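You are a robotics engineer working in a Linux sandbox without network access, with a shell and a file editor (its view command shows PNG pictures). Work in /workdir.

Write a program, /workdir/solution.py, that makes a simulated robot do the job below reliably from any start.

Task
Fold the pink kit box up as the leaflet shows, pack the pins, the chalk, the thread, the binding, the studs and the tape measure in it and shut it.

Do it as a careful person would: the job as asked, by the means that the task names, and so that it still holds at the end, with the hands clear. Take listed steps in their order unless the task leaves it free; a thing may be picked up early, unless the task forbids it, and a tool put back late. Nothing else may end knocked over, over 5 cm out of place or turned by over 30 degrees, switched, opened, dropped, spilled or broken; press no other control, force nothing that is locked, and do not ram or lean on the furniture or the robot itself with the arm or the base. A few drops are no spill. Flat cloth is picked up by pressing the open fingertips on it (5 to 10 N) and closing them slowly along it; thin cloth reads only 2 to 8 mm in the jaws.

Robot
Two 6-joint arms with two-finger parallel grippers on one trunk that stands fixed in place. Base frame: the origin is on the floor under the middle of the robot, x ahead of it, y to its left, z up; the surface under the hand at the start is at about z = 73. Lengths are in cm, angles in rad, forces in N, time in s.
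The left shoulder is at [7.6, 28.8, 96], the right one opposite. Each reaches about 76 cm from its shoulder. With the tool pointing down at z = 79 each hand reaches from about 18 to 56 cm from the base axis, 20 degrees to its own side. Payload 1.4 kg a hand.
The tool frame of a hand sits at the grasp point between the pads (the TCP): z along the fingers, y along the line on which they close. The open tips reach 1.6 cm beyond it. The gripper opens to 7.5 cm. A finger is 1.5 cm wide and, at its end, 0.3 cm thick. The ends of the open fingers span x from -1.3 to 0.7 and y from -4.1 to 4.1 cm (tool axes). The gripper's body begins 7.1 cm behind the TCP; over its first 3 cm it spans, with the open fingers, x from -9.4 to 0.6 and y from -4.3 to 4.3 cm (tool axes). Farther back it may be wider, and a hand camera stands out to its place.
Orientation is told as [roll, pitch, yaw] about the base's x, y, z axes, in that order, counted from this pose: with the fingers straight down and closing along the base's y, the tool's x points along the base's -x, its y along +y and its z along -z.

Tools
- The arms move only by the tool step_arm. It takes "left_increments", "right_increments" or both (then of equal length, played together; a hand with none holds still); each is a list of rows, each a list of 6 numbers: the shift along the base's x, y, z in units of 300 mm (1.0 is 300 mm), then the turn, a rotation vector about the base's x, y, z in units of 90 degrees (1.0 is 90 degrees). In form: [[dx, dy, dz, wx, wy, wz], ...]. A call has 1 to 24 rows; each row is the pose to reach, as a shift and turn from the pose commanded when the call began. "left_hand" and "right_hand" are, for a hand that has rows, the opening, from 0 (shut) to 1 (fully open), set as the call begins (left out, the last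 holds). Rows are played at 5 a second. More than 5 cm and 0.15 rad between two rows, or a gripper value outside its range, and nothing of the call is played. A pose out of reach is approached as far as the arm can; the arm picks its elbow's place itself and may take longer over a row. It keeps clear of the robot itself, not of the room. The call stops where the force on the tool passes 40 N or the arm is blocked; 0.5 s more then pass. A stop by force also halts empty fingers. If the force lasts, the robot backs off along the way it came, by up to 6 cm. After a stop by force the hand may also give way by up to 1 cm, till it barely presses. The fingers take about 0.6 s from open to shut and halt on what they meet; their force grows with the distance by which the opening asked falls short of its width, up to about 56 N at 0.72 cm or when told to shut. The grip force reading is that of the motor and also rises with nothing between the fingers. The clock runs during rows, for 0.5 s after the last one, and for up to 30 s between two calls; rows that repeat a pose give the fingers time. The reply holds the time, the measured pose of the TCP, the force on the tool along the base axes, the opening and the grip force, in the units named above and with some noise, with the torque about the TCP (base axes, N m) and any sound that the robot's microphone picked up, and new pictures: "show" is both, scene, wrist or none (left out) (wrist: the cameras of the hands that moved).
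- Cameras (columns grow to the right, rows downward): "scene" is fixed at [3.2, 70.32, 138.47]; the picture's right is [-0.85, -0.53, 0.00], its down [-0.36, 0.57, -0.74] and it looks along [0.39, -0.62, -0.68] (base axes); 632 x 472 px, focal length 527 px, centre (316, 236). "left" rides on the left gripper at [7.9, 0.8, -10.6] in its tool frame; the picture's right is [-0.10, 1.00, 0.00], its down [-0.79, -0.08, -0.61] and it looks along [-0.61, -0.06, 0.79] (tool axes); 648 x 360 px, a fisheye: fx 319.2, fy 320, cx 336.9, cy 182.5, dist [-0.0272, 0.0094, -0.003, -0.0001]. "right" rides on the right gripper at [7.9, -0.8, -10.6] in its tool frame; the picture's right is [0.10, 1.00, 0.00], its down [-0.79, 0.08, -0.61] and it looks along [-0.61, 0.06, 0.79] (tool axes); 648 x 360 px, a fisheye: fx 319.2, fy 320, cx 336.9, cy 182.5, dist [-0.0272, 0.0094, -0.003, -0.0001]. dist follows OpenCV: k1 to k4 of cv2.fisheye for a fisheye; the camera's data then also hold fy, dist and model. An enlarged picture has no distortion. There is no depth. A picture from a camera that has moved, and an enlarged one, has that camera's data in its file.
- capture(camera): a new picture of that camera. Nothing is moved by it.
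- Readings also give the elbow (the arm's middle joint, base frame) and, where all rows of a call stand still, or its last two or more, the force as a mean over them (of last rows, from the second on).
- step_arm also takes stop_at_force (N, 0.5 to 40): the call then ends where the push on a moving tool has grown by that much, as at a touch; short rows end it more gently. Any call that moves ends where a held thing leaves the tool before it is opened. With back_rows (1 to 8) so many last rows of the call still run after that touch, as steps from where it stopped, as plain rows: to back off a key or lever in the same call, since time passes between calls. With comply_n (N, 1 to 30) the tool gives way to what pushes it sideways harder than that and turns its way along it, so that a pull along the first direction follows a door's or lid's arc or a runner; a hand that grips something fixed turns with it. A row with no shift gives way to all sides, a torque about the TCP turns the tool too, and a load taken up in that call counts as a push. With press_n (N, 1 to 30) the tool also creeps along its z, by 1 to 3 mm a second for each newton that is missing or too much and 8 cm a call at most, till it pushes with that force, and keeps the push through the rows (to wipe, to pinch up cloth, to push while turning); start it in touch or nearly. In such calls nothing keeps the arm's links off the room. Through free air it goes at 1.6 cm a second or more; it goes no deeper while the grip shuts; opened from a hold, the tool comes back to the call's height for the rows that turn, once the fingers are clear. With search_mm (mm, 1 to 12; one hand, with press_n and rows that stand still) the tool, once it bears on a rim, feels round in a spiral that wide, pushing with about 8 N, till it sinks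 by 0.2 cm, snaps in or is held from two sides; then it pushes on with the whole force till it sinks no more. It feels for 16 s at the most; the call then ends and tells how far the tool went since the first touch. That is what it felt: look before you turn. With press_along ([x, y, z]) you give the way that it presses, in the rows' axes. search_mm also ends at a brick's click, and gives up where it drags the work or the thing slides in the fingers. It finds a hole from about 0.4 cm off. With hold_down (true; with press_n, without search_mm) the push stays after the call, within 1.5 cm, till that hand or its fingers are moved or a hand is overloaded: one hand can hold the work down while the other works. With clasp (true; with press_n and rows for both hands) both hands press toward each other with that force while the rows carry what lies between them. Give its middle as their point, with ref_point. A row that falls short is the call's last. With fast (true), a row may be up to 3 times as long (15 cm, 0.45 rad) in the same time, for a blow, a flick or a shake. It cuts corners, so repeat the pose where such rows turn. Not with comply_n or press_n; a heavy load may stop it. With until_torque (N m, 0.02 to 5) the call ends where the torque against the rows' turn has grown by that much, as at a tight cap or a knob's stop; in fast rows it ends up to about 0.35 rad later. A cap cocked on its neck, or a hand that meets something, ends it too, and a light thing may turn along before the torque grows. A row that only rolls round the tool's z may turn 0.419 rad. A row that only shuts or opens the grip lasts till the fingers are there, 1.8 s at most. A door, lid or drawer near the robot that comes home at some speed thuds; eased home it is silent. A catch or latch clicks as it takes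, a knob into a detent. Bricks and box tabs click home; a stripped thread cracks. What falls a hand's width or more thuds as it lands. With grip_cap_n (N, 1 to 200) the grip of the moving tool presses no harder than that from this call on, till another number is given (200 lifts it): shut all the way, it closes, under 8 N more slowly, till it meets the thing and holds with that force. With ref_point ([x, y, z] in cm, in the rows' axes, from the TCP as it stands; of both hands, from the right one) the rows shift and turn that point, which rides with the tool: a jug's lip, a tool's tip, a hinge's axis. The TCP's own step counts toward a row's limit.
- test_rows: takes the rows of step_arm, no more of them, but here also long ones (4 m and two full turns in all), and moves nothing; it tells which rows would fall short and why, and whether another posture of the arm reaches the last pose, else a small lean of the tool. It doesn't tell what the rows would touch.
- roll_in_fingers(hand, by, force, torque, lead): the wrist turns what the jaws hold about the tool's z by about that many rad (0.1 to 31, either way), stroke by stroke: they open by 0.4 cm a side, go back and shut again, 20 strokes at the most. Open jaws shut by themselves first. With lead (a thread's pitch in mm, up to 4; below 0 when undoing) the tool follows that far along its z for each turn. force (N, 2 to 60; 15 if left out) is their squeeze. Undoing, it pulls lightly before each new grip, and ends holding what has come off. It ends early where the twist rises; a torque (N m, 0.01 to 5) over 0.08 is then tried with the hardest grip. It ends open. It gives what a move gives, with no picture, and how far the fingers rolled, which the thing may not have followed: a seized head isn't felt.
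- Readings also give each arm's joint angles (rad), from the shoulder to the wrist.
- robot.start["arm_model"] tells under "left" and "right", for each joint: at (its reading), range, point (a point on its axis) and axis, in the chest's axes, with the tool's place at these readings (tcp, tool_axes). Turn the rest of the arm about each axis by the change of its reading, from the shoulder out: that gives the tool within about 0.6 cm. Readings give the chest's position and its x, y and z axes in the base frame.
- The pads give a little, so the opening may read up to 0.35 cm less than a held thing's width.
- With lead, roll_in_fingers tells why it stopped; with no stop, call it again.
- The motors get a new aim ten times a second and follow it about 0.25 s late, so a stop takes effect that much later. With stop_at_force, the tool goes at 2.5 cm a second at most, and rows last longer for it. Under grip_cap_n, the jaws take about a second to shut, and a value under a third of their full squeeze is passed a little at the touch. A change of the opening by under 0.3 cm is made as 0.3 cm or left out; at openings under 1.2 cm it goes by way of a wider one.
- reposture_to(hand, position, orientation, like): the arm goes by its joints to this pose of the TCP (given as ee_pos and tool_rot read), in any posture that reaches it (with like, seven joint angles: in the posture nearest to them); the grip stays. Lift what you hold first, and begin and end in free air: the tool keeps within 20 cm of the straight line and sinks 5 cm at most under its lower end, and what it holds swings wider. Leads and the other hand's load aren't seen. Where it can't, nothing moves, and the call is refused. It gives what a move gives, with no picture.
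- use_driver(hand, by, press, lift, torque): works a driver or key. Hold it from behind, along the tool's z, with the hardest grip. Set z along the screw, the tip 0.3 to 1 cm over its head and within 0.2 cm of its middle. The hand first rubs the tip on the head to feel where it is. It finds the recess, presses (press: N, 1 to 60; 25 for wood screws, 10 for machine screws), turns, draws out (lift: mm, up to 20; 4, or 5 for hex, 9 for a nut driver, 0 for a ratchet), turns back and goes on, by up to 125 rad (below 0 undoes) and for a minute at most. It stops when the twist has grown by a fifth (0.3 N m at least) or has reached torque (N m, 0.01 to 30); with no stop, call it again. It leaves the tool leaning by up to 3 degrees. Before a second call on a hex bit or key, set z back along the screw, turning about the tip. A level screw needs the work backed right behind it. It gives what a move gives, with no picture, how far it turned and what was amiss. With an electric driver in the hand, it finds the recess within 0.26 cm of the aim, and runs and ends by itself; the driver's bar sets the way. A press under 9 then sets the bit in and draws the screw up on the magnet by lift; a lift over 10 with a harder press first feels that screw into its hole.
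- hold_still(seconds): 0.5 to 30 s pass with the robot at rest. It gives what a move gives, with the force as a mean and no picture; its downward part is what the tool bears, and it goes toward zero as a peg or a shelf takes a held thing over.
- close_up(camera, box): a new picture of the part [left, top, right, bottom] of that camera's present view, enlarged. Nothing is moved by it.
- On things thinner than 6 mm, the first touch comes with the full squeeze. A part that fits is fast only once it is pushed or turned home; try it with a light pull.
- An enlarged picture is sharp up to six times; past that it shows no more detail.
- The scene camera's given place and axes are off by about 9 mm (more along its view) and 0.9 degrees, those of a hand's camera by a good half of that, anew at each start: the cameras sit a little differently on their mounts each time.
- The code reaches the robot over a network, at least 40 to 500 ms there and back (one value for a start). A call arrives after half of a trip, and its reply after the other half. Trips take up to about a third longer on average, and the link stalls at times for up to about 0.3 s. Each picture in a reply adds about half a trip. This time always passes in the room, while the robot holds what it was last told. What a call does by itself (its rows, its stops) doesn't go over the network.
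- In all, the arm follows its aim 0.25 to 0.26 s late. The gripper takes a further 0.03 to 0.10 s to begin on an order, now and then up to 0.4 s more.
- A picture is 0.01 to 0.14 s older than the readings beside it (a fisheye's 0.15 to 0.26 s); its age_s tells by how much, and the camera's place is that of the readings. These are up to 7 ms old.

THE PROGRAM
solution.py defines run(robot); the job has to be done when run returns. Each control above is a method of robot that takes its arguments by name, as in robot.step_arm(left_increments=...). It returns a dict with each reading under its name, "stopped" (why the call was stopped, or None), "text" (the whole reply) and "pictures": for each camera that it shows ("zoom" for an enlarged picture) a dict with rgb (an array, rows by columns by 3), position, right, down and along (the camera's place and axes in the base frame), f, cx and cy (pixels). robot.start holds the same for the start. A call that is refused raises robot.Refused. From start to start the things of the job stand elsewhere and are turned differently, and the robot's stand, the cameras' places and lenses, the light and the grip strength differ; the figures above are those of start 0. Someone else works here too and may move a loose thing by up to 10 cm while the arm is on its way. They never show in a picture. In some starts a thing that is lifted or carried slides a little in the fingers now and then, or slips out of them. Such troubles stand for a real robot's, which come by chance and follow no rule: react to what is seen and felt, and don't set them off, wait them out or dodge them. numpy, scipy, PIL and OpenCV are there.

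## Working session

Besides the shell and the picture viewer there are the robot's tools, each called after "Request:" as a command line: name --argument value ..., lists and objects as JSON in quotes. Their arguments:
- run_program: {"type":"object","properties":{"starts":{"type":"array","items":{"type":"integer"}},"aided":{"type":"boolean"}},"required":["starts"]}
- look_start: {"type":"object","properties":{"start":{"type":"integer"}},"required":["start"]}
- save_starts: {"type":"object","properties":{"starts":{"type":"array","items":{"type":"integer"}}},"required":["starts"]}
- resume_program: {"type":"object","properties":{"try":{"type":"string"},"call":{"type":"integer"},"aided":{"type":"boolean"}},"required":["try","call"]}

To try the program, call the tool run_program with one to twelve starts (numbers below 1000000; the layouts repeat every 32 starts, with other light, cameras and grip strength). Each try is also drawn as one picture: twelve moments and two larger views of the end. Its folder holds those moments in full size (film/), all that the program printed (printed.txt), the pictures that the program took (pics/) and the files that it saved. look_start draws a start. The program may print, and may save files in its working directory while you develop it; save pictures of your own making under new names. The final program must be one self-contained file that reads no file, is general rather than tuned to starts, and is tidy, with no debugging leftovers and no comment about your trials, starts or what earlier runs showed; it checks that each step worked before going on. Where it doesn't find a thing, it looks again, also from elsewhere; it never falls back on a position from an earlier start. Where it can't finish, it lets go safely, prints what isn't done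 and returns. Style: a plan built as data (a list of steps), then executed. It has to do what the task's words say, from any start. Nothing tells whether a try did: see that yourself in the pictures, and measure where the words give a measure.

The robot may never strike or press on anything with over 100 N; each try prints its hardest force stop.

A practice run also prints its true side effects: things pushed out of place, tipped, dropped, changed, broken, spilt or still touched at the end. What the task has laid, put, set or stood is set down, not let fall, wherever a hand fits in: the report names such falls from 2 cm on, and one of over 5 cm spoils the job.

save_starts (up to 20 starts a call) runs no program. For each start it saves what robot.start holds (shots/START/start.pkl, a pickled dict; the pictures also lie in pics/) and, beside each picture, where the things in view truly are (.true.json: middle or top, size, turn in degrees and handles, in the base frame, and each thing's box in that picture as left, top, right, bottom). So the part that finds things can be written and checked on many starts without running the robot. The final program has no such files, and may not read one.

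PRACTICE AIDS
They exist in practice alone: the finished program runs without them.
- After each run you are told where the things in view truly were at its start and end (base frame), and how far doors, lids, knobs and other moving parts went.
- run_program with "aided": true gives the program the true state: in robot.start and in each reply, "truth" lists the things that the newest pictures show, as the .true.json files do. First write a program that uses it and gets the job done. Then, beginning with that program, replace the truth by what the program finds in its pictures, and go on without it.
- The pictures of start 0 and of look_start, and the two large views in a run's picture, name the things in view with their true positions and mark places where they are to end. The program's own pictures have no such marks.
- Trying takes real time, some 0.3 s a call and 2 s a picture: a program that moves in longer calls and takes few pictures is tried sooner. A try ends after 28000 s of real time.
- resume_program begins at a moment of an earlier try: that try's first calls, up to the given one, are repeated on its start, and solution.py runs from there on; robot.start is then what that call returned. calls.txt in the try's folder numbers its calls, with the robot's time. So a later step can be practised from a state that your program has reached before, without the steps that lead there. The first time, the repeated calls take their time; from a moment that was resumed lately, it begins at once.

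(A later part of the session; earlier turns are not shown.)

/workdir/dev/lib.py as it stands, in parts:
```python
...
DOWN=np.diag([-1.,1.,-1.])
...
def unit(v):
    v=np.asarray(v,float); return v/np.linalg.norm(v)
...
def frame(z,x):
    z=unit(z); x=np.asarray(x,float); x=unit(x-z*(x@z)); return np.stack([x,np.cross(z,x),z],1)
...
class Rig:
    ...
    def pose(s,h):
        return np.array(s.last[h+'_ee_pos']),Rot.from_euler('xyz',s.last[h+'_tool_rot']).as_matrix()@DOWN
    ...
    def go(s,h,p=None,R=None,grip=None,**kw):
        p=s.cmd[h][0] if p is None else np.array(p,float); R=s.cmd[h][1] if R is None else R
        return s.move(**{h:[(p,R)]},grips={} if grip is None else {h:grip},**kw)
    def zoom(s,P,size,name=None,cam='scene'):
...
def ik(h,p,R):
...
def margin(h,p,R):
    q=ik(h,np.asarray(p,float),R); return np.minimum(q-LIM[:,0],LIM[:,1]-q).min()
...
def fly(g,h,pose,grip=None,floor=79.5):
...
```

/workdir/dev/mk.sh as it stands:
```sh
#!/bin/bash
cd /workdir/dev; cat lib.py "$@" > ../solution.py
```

Request:
run_program --starts '[28]' --aided true

```text
start 28: the program ran to its end; ended at 1 s after 1 calls; force stops 0; side effects: none; picture: runs/034_start28/film.png
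truly, at the start (base frame, cm): pink kit box middle [32.7, 8.0, 73.1], turned -87.0 degrees; pins middle [40.3, -15.1, 74.8], turned -32.0 degrees; pink kit box inside top [32.9, 8.1, 73.3], turned -87.0 degrees; chalk middle [42.8, -28.0, 74.7], turned -42.0 degrees; thread middle [29.7, -29.7, 74.8], turned -28.0 degrees; binding middle [37.5, -35.3, 74.8], turned -39.0 degrees; studs middle [48.1, -20.7, 74.8], turned -36.0 degrees; tape measure middle [35.2, -22.5, 74.8], turned -36.0 degrees; pink kit box front wall middle [22.2, 7.4, 73.1], turned to -0.0 degrees (shut 90.0, open 0.0); pink kit box right front ear middle [22.8, -5.6, 73.1], turned to -0.0 degrees (shut 90.0, open 0.0); small work board middle [38.9, -25.2, 73.4], turned -36.0 degrees; pink kit box right side middle [33.5, -5.0, 73.1], turned to 0.0 degrees (shut 90.0, open 0.0); pink kit box wall top middle [19.4, 7.3, 73.1], turned to -0.0 degrees (shut 90.0, open 0.0); pink kit box inner wall middle [16.7, 7.1, 73.1], turned to -0.0 degrees (shut 90.0, open 0.0); pink kit box back wall middle [43.3, 8.7, 73.1], turned to -0.0 degrees (shut 90.0, open 0.0); pink kit box right back ear middle [44.0, -4.4, 73.1], turned to 0.0 degrees (shut 90.0, open 0.0)
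truly, at the end (base frame, cm): pink kit box middle [32.7, 8.0, 73.1], turned -87.0 degrees; pins middle [40.3, -15.1, 74.8], turned -32.0 degrees; pink kit box inside top [32.9, 8.1, 73.3], turned -87.0 degrees; chalk middle [42.8, -28.0, 74.7], turned -42.0 degrees; thread middle [29.7, -29.7, 74.8], turned -28.0 degrees; binding middle [37.5, -35.3, 74.8], turned -39.0 degrees; studs middle [48.1, -20.7, 74.8], turned -36.0 degrees; tape measure middle [35.2, -22.5, 74.8], turned -36.0 degrees; pink kit box front wall middle [22.2, 7.4, 73.1], turned to -0.0 degrees (shut 90.0, open 0.0); pink kit box right front ear middle [22.8, -5.6, 73.1], turned to -0.0 degrees (shut 90.0, open 0.0); pink kit box right side middle [33.5, -5.0, 73.1], turned to 0.0 degrees (shut 90.0, open 0.0); pink kit box wall top middle [19.4, 7.3, 73.1], turned to -0.0 degrees (shut 90.0, open 0.0); pink kit box inner wall middle [16.7, 7.1, 73.1], turned to -0.0 degrees (shut 90.0, open 0.0); pink kit box back wall middle [43.3, 8.7, 73.1], turned to -0.0 degrees (shut 90.0, open 0.0); pink kit box right back ear middle [44.0, -4.4, 73.1], turned to 0.0 degrees (shut 90.0, open 0.0); pink kit box left front ear middle [21.2, 20.4, 73.1], turned to -0.0 degrees (shut 90.0, open 0.0)
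truly, parts that move: pink kit box front wall turns from 90 (shut) to 0 (open) degrees: -0 at the start, -0 to -0 on the way, -0 at the end; pink kit box right front ear turns from 90 (shut) to 0 (open) degrees: -0 at the start, -0 to -0 on the way, -0 at the end; pink kit box right side turns from 90 (shut) to 0 (open) degrees: 0 at the start, 0 to 0 on the way, 0 at the end; pink kit box wall top turns from 90 (shut) to 0 (open) degrees: -0 at the start, -0 to -0 on the way, -0 at the end; pink kit box inner wall turns from 90 (shut) to 0 (open) degrees: -0 at the start, -0 to -0 on the way, -0 at the end; pink kit box back wall turns from 90 (shut) to 0 (open) degrees: -0 at the start, -0 to -0 on the way, -0 at the end; pink kit box right back ear turns from 90 (shut) to 0 (open) degrees: 0 at the start, 0 to 0 on the way, 0 at the end; pink kit box left front ear turns from 90 (shut) to 0 (open) degrees: -0 at the start, -0 to -0 on the way, -0 at the end
side no [ 0.58  1.04  1.25  1.71  2.21 -2.05]
front0 no [ 0.55  1.35  0.77  1.86  2.23 -0.5 ]
front1 no [ 0.55  1.35  0.77  1.86  2.23 -0.5 ]
back0 no [0.47 1.03 1.1  1.81 2.29 2.57]
```

```bash
cd /workdir; cat > dev/e18.py <<'E'
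def main(g):
    g.go('left',[40,40,104.],DOWN)
    cam=g.r.start['pictures']['scene']; out=[]
    p=np.array([40,-8,86.]); v=unit(p+[0,0,4]-cam['position']); hz=unit([v[0],v[1],0]); dn=unit(-Z+v*v[2])
    for name,x,w in(('side',np.cross(dn,v),0),('front0',v,0),('front1',v,1)):
        R=frame(dn,x)
        if margin('right',p,R)<0.02: R=frame(dn,-x)
        if margin('right',p,R)<0.02: print(name,'no',ik('right',p,R)); continue
        fly(g,'right',(p,R),w); g.go('right',hold=4)
        z=g.zoom(p-6*R[:,2]-2*R[:,0],30,'z'+name); out.append((name,{k:v for k,v in z.items()},g.pose('right')))
    pickle.dump(out,open('sil.pkl','wb'))
E
dev/mk.sh e18.py
```

```text
(no output)
```

Request:
run_program --starts '[28]'

```text
start 28: the program ran to its end; ended at 0 s after 0 calls; force stops 0; side effects: none; picture: runs/035_start28/film.png
truly, at the start (base frame, cm): pink kit box middle [32.7, 8.0, 73.1], turned -87.0 degrees; pins middle [40.3, -15.1, 74.8], turned -32.0 degrees; pink kit box inside top [32.9, 8.1, 73.3], turned -87.0 degrees; chalk middle [42.8, -28.0, 74.7], turned -42.0 degrees; thread middle [29.7, -29.7, 74.8], turned -28.0 degrees; binding middle [37.5, -35.3, 74.8], turned -39.0 degrees; studs middle [48.1, -20.7, 74.8], turned -36.0 degrees; tape measure middle [35.2, -22.5, 74.8], turned -36.0 degrees; pink kit box front wall middle [22.2, 7.4, 73.1], turned to -0.0 degrees (shut 90.0, open 0.0); pink kit box right front ear middle [22.8, -5.6, 73.1], turned to -0.0 degrees (shut 90.0, open 0.0); small work board middle [38.9, -25.2, 73.4], turned -36.0 degrees; pink kit box right side middle [33.5, -5.0, 73.1], turned to 0.0 degrees (shut 90.0, open 0.0); pink kit box wall top middle [19.4, 7.3, 73.1], turned to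 -0.0 degrees (shut 90.0, open 0.0); pink kit box inner wall middle [16.7, 7.1, 73.1], turned to -0.0 degrees (shut 90.0, open 0.0); pink kit box back wall middle [43.3, 8.7, 73.1], turned to -0.0 degrees (shut 90.0, open 0.0); pink kit box right back ear middle [44.0, -4.4, 73.1], turned to 0.0 degrees (shut 90.0, open 0.0)
truly, at the end (base frame, cm): pink kit box middle [32.7, 8.0, 73.1], turned -87.0 degrees; pins middle [40.3, -15.1, 74.8], turned -32.0 degrees; pink kit box inside top [32.9, 8.1, 73.3], turned -87.0 degrees; chalk middle [42.8, -28.0, 74.7], turned -42.0 degrees; thread middle [29.7, -29.7, 74.8], turned -28.0 degrees; binding middle [37.5, -35.3, 74.8], turned -39.0 degrees; studs middle [48.1, -20.7, 74.8], turned -36.0 degrees; tape measure middle [35.2, -22.5, 74.8], turned -36.0 degrees; pink kit box front wall middle [22.2, 7.4, 73.1], turned to -0.0 degrees (shut 90.0, open 0.0); pink kit box right front ear middle [22.8, -5.6, 73.1], turned to -0.0 degrees (shut 90.0, open 0.0); small work board middle [38.9, -25.2, 73.4], turned -36.0 degrees; pink kit box right side middle [33.5, -5.0, 73.1], turned to 0.0 degrees (shut 90.0, open 0.0); pink kit box wall top middle [19.4, 7.3, 73.1], turned to -0.0 degrees (shut 90.0, open 0.0); pink kit box inner wall middle [16.7, 7.1, 73.1], turned to -0.0 degrees (shut 90.0, open 0.0); pink kit box back wall middle [43.3, 8.7, 73.1], turned to -0.0 degrees (shut 90.0, open 0.0); pink kit box right back ear middle [44.0, -4.4, 73.1], turned to 0.0 degrees (shut 90.0, open 0.0)
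truly, parts that move: pink kit box front wall turns from 90 (shut) to 0 (open) degrees: -0 at the start, -0 to -0 on the way, -0 at the end; pink kit box right front ear turns from 90 (shut) to 0 (open) degrees: -0 at the start, -0 to -0 on the way, -0 at the end; pink kit box right side turns from 90 (shut) to 0 (open) degrees: 0 at the start, 0 to 0 on the way, 0 at the end; pink kit box wall top turns from 90 (shut) to 0 (open) degrees: -0 at the start, -0 to -0 on the way, -0 at the end; pink kit box inner wall turns from 90 (shut) to 0 (open) degrees: -0 at the start, -0 to -0 on the way, -0 at the end; pink kit box back wall turns from 90 (shut) to 0 (open) degrees: -0 at the start, -0 to -0 on the way, -0 at the end; pink kit box right back ear turns from 90 (shut) to 0 (open) degrees: 0 at the start, 0 to 0 on the way, 0 at the end
LIMIT left [ 40.  40. 104.] [-0.26  0.58  0.82  1.74  1.57 -0.26] 21.129667672563812
QUIT
```

```bash
cd /workdir; sed -i "s/\[40,40,104.\]/[30,48,96.]/" dev/e18.py; dev/mk.sh e18.py; python3 - <<'E'
exec(open('/workdir/dev/lib.py').read())
print(margin('left',np.array([30,48,96.]),DOWN))
C=np.array([3.2,70.3,138.5]);p=np.array([40,-8,86.]); v=unit(p+[0,0,4]-C); dn=unit(-Z+v*v[2])
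for x in(np.cross(dn,v),-np.cross(dn,v),v,-v): print(ik('right',p,frame(dn,x)),margin('right',p,frame(dn,x)))
E
```

```text
0.2670999424667382
[ 0.38  0.78  1.31  1.09  1.06 -0.07] 0.44724635727969475
[0.36 0.47 1.83 0.89 1.06 3.06] -0.9965156747537662
[ 0.47  0.57  1.58  0.98  1.06 -1.54] 0.5196582957974814
[0.28 0.68 1.58 0.98 1.07 1.39] 0.559352733388762
```

Request:
run_program --starts '[28]' --aided true

```text
start 28: the program ran to its end; ended at 16 s after 13 calls; force stops 0; side effects: none; picture: runs/036_start28/film.png
truly, at the start (base frame, cm): pink kit box middle [32.7, 8.0, 73.1], turned -87.0 degrees; pins middle [40.3, -15.1, 74.8], turned -32.0 degrees; pink kit box inside top [32.9, 8.1, 73.3], turned -87.0 degrees; chalk middle [42.8, -28.0, 74.7], turned -42.0 degrees; thread middle [29.7, -29.7, 74.8], turned -28.0 degrees; binding middle [37.5, -35.3, 74.8], turned -39.0 degrees; studs middle [48.1, -20.7, 74.8], turned -36.0 degrees; tape measure middle [35.2, -22.5, 74.8], turned -36.0 degrees; pink kit box front wall middle [22.2, 7.4, 73.1], turned to -0.0 degrees (shut 90.0, open 0.0); pink kit box right front ear middle [22.8, -5.6, 73.1], turned to -0.0 degrees (shut 90.0, open 0.0); small work board middle [38.9, -25.2, 73.4], turned -36.0 degrees; pink kit box right side middle [33.5, -5.0, 73.1], turned to 0.0 degrees (shut 90.0, open 0.0); pink kit box wall top middle [19.4, 7.3, 73.1], turned to -0.0 degrees (shut 90.0, open 0.0); pink kit box inner wall middle [16.7, 7.1, 73.1], turned to -0.0 degrees (shut 90.0, open 0.0); pink kit box back wall middle [43.3, 8.7, 73.1], turned to -0.0 degrees (shut 90.0, open 0.0); pink kit box right back ear middle [44.0, -4.4, 73.1], turned to 0.0 degrees (shut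 90.0, open 0.0)
truly, at the end (base frame, cm): pink kit box middle [32.7, 8.0, 73.1], turned -87.0 degrees; pins middle [40.3, -15.1, 74.8], turned -32.0 degrees; pink kit box inside top [32.9, 8.1, 73.3], turned -87.0 degrees; chalk middle [42.8, -28.0, 74.7], turned -42.0 degrees; thread middle [29.7, -29.7, 74.8], turned -28.0 degrees; binding middle [37.5, -35.3, 74.8], turned -39.0 degrees; studs middle [48.1, -20.7, 74.8], turned -36.0 degrees; tape measure middle [35.2, -22.5, 74.8], turned -36.0 degrees; pink kit box right back ear middle [44.0, -4.4, 73.1], turned to 0.0 degrees (shut 90.0, open 0.0); pink kit box right side middle [33.5, -5.0, 73.1], turned to 0.0 degrees (shut 90.0, open 0.0); pink kit box right lid wing middle [54.3, -2.7, 73.1], turned to 0.0 degrees (shut 90.0, open 0.0); small work board middle [38.9, -25.2, 73.4], turned -36.0 degrees; pink kit box back wall middle [43.3, 8.7, 73.1], turned to -0.0 degrees (shut 90.0, open 0.0); pink kit box right front ear middle [22.8, -5.6, 73.1], turned to -0.0 degrees (shut 90.0, open 0.0); pink kit box lid middle [53.3, 9.3, 73.1], turned to 0.0 degrees (shut 90.0, open 0.0); pink kit box front wall middle [22.2, 7.4, 73.1], turned to -0.0 degrees (shut 90.0, open 0.0)
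truly, parts that move: pink kit box front wall turns from 90 (shut) to 0 (open) degrees: -0 at the start, -0 to -0 on the way, -0 at the end; pink kit box right front ear turns from 90 (shut) to 0 (open) degrees: -0 at the start, -0 to -0 on the way, -0 at the end; pink kit box right side turns from 90 (shut) to 0 (open) degrees: 0 at the start, 0 to 0 on the way, 0 at the end; pink kit box wall top turns from 90 (shut) to 0 (open) degrees: -0 at the start, -0 to -0 on the way, -0 at the end; pink kit box inner wall turns from 90 (shut) to 0 (open) degrees: -0 at the start, -0 to -0 on the way, -0 at the end; pink kit box back wall turns from 90 (shut) to 0 (open) degrees: -0 at the start, -0 to -0 on the way, -0 at the end; pink kit box right back ear turns from 90 (shut) to 0 (open) degrees: 0 at the start, 0 to 0 on the way, 0 at the end; pink kit box left side turns from 90 (shut) to 0 (open) degrees: 0 at the start, 0 to 0 on the way, 0 at the end
```

```bash
cd /workdir; cat > /tmp/t.py <<'E'
import glob
exec(open('/workdir/dev/lib.py').read())
d=sorted(glob.glob('/workdir/runs/*'))[-1]
S=pickle.load(open(d+'/sil.pkl','rb')); ims=[]
for name,c,(p,R) in S:
    ax=0 if name=='side' else 1
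    a,b=np.meshgrid(np.arange(-12,12,.04),np.arange(-17,4,.04))
    P=p+a[...,None]*R[:,ax]+b[...,None]*R[:,2]
    q=P-c['position']; z=q@c['along']; u=c['cx']+c['f']*(q@c['right'])/z; v=c['cy']+c['f']*(q@c['down'])/z
    im=cv2.remap(c['rgb'],u.astype('f4'),v.astype('f4'),cv2.INTER_LINEAR); im=(255*(im/255.)**.6).astype('u1')
    for i in range(-12,12,2): im[::4,int((i+12)/.04)]=(255,0,0) if i==0 else (0,255,0)
    for i in range(-16,4,2): im[int((i+17)/.04),::4]=(255,0,0) if i==0 else (0,255,0)
    ims.append(im)
Image.fromarray(np.hstack(ims)).save('/tmp/a.png')
E
python3 /tmp/t.py
```

```text
(no output)
```

View /tmp/a.png

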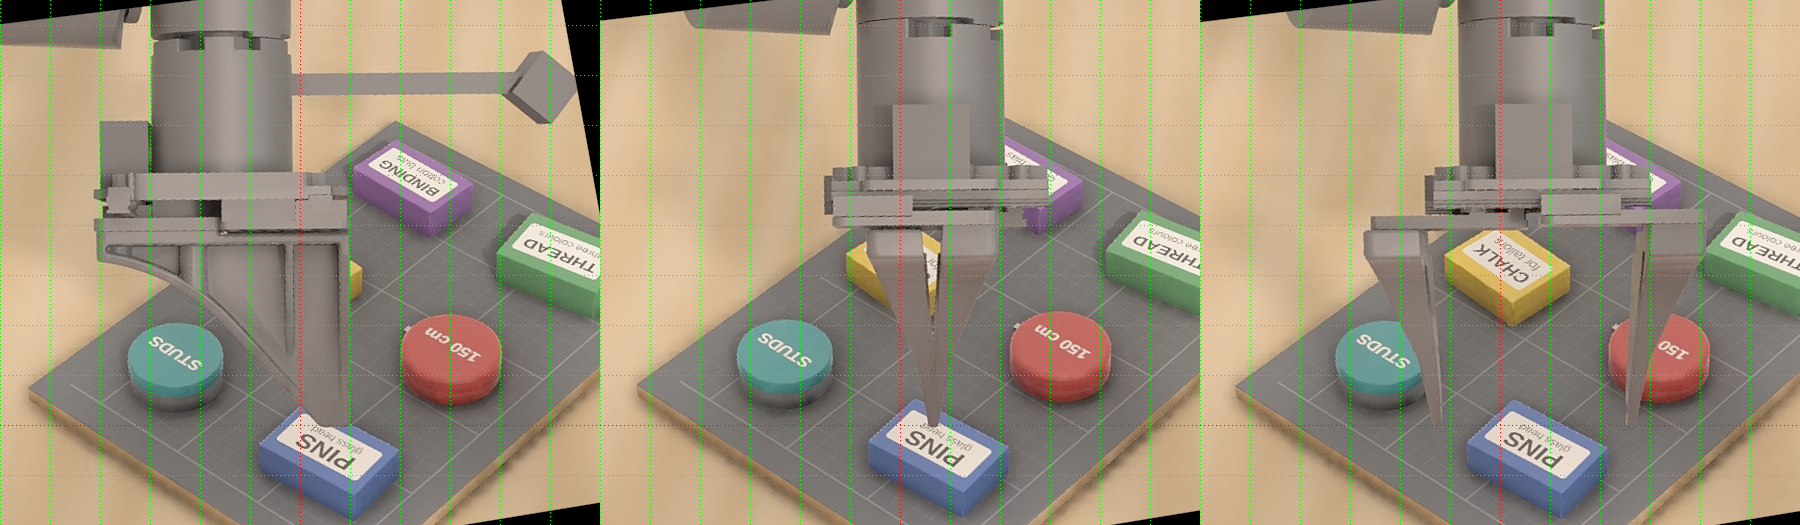

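```bash
cd /workdir
cat ortho.py; ls shots/0 shots/0/pics; python3 - <<'E'
import json,glob
for s in range(32):
    T={}
    for f in glob.glob(f'/workdir/shots/{s}/pics/*.true.json'):
        j=json.load(open(f)); j=j if isinstance(j,list) else j.get('things',j)
        for t in j: T[t['name']]=t
    b=T['pink kit box']; w=T.get('small work board',{})
    print(s,b['centre'][:2],b['yaw'],w.get('centre',[0,0])[:2],w.get('yaw'),[n for n in T if 'kit box' not in n and n not in('pins','chalk','thread','binding','studs','tape measure','small work board') and 'goal' not in n])
E
```

```text
import pickle,numpy as np,cv2
def proj(p,P):
    q=P-p['position']; x=q@p['right'];y=q@p['down'];z=q@p['along']
    return p['cx']+p['f']*x/z,p['cy']+p['f']*y/z
S=3
xs=np.arange(100,0,-1/S); ys=np.arange(75,-55,-1/S)
X,Y=np.meshgrid(xs,ys,indexing='ij'); P=np.stack([X,Y,np.full_like(X,73)],-1)
for k in range(2):
    rows=[]
    for s in range(16*k,16*k+16):
        p=pickle.load(open(f'shots/{s}/start.pkl','rb'))['pictures']['scene']
        u,v=proj(p,P)
        im=cv2.remap(p['rgb'],u.astype('f4'),v.astype('f4'),cv2.INTER_LINEAR)
        for x in range(0,100,20): cv2.line(im,(0,(100-x)*S),(9999,(100-x)*S),(0,0,255),1)
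        for y in range(-40,80,20): cv2.line(im,((75-y)*S,0),((75-y)*S,999),(0,0,255) if y else (255,0,0),1)
        cv2.putText(im,str(s),(5,20),0,.7,(0,255,0),2)
        rows.append(im)
    W=np.vstack([np.hstack(rows[i*4:i*4+4]) for i in range(4)])
    cv2.imwrite(f'/tmp/o{k}.png',W[...,::-1])
shots/0:
pics
start.pkl

shots/0/pics:
000_left.json
000_left.png
000_left.true.json
000_right.json
000_right.png
000_right.true.json
000_scene.json
000_scene.png
000_scene.true.json
0 [34.5, 25.1] -103.0 [44.4, -27.1] -160.0 []
1 [35.0, 8.4] -21.0 [34.4, -28.9] 117.0 []
2 [33.4, 25.7] 11.0 [0, 0] None []
3 [35.7, 22.5] -50.0 [38.5, -13.3] 26.0 []
4 [30.0, 17.3] -55.0 [0, 0] None []
5 [32.2, 27.2] -19.0 [35.2, -19.0] 96.0 []
6 [33.5, 21.8] -94.0 [43.5, -18.7] 174.0 []
7 [29.8, 8.7] -71.0 [40.2, -23.4] 58.0 []
8 [36.0, 25.1] 16.0 [45.3, -22.5] 110.0 []
9 [37.7, 15.1] -76.0 [43.9, -25.8] -53.0 []
10 [41.5, 18.7] -75.0 [0, 0] None []
11 [41.1, 19.3] -90.0 [40.5, -15.3] -13.0 []
12 [43.1, 24.2] 11.0 [50.4, -20.6] 150.0 []
13 [52.6, 20.3] 25.0 [0, 0] None []
14 [37.3, 20.4] -60.0 [42.3, -28.3] -107.0 []
15 [41.7, 11.1] -33.0 [37.3, -26.7] 171.0 []
16 [36.9, 13.4] -98.0 [43.3, -28.2] 29.0 []
17 [40.9, 13.9] 56.0 [31.2, -25.9] 136.0 []
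18 [42.4, 15.1] -88.0 [51.2, -17.3] -61.0 []
19 [48.1, 23.5] 43.0 [0, 0] None []
20 [39.4, 11.8] -82.0 [32.2, -19.4] -172.0 []
21 [43.5, 19.1] 28.0 [33.6, -24.3] -77.0 []
22 [51.9, 24.2] -15.0 [43.6, -15.1] 172.0 []
23 [37.2, 20.1] -67.0 [34.2, -23.0] -157.0 []
24 [45.9, 25.7] -22.0 [46.3, -22.6] 13.0 []
25 [48.5, 24.7] 155.0 [47.3, -26.6] -62.0 []
26 [38.6, 23.3] 47.0 [37.0, -17.1] 167.0 []
27 [37.6, 18.6] 8.0 [50.2, -23.4] -98.0 []
28 [32.7, 8.0] -87.0 [38.9, -25.2] -36.0 []
29 [31.6, 20.5] -62.0 [44.8, -16.0] -92.0 []
30 [33.2, 21.5] -18.0 [44.8, -18.1] 116.0 []
31 [34.6, 14.7] -63.0 [0, 0] None []
```

```bash
cd /workdir; python3 - <<'E'
import pickle,numpy as np,cv2
def proj(p,P):
    q=P-p['position']; x=q@p['right'];y=q@p['down'];z=np.maximum(q@p['along'],1e-3)
    return p['cx']+p['f']*x/z,p['cy']+p['f']*y/z
S=2
xs=np.arange(105,0,-1/S); ys=np.arange(80,-45,-1/S)
X,Y=np.meshgrid(xs,ys,indexing='ij'); P=np.stack([X,Y,np.full_like(X,73)],-1)
rows=[]
for s in range(32):
    p=pickle.load(open(f'shots/{s}/start.pkl','rb'))['pictures']['scene']
    u,v=proj(p,P)
    im=cv2.remap(p['rgb'],u.astype('f4'),v.astype('f4'),cv2.INTER_LINEAR)
    for x in range(0,105,20): im[(105-x)*S-1,::3]=(0,0,255)
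    for y in range(-40,80,20): im[::3,(80-y)*S]=(0,0,255) if y else (255,0,0)
    cv2.putText(im,str(s),(5,20),0,.6,(0,255,0),2)
    rows.append(im)
rows+=[0*im]*3
W=np.vstack([np.hstack(rows[i*7:i*7+7]) for i in range(5)])
cv2.imwrite('/tmp/a.png',W[...,::-1])
E
```

```text
(no output)
```

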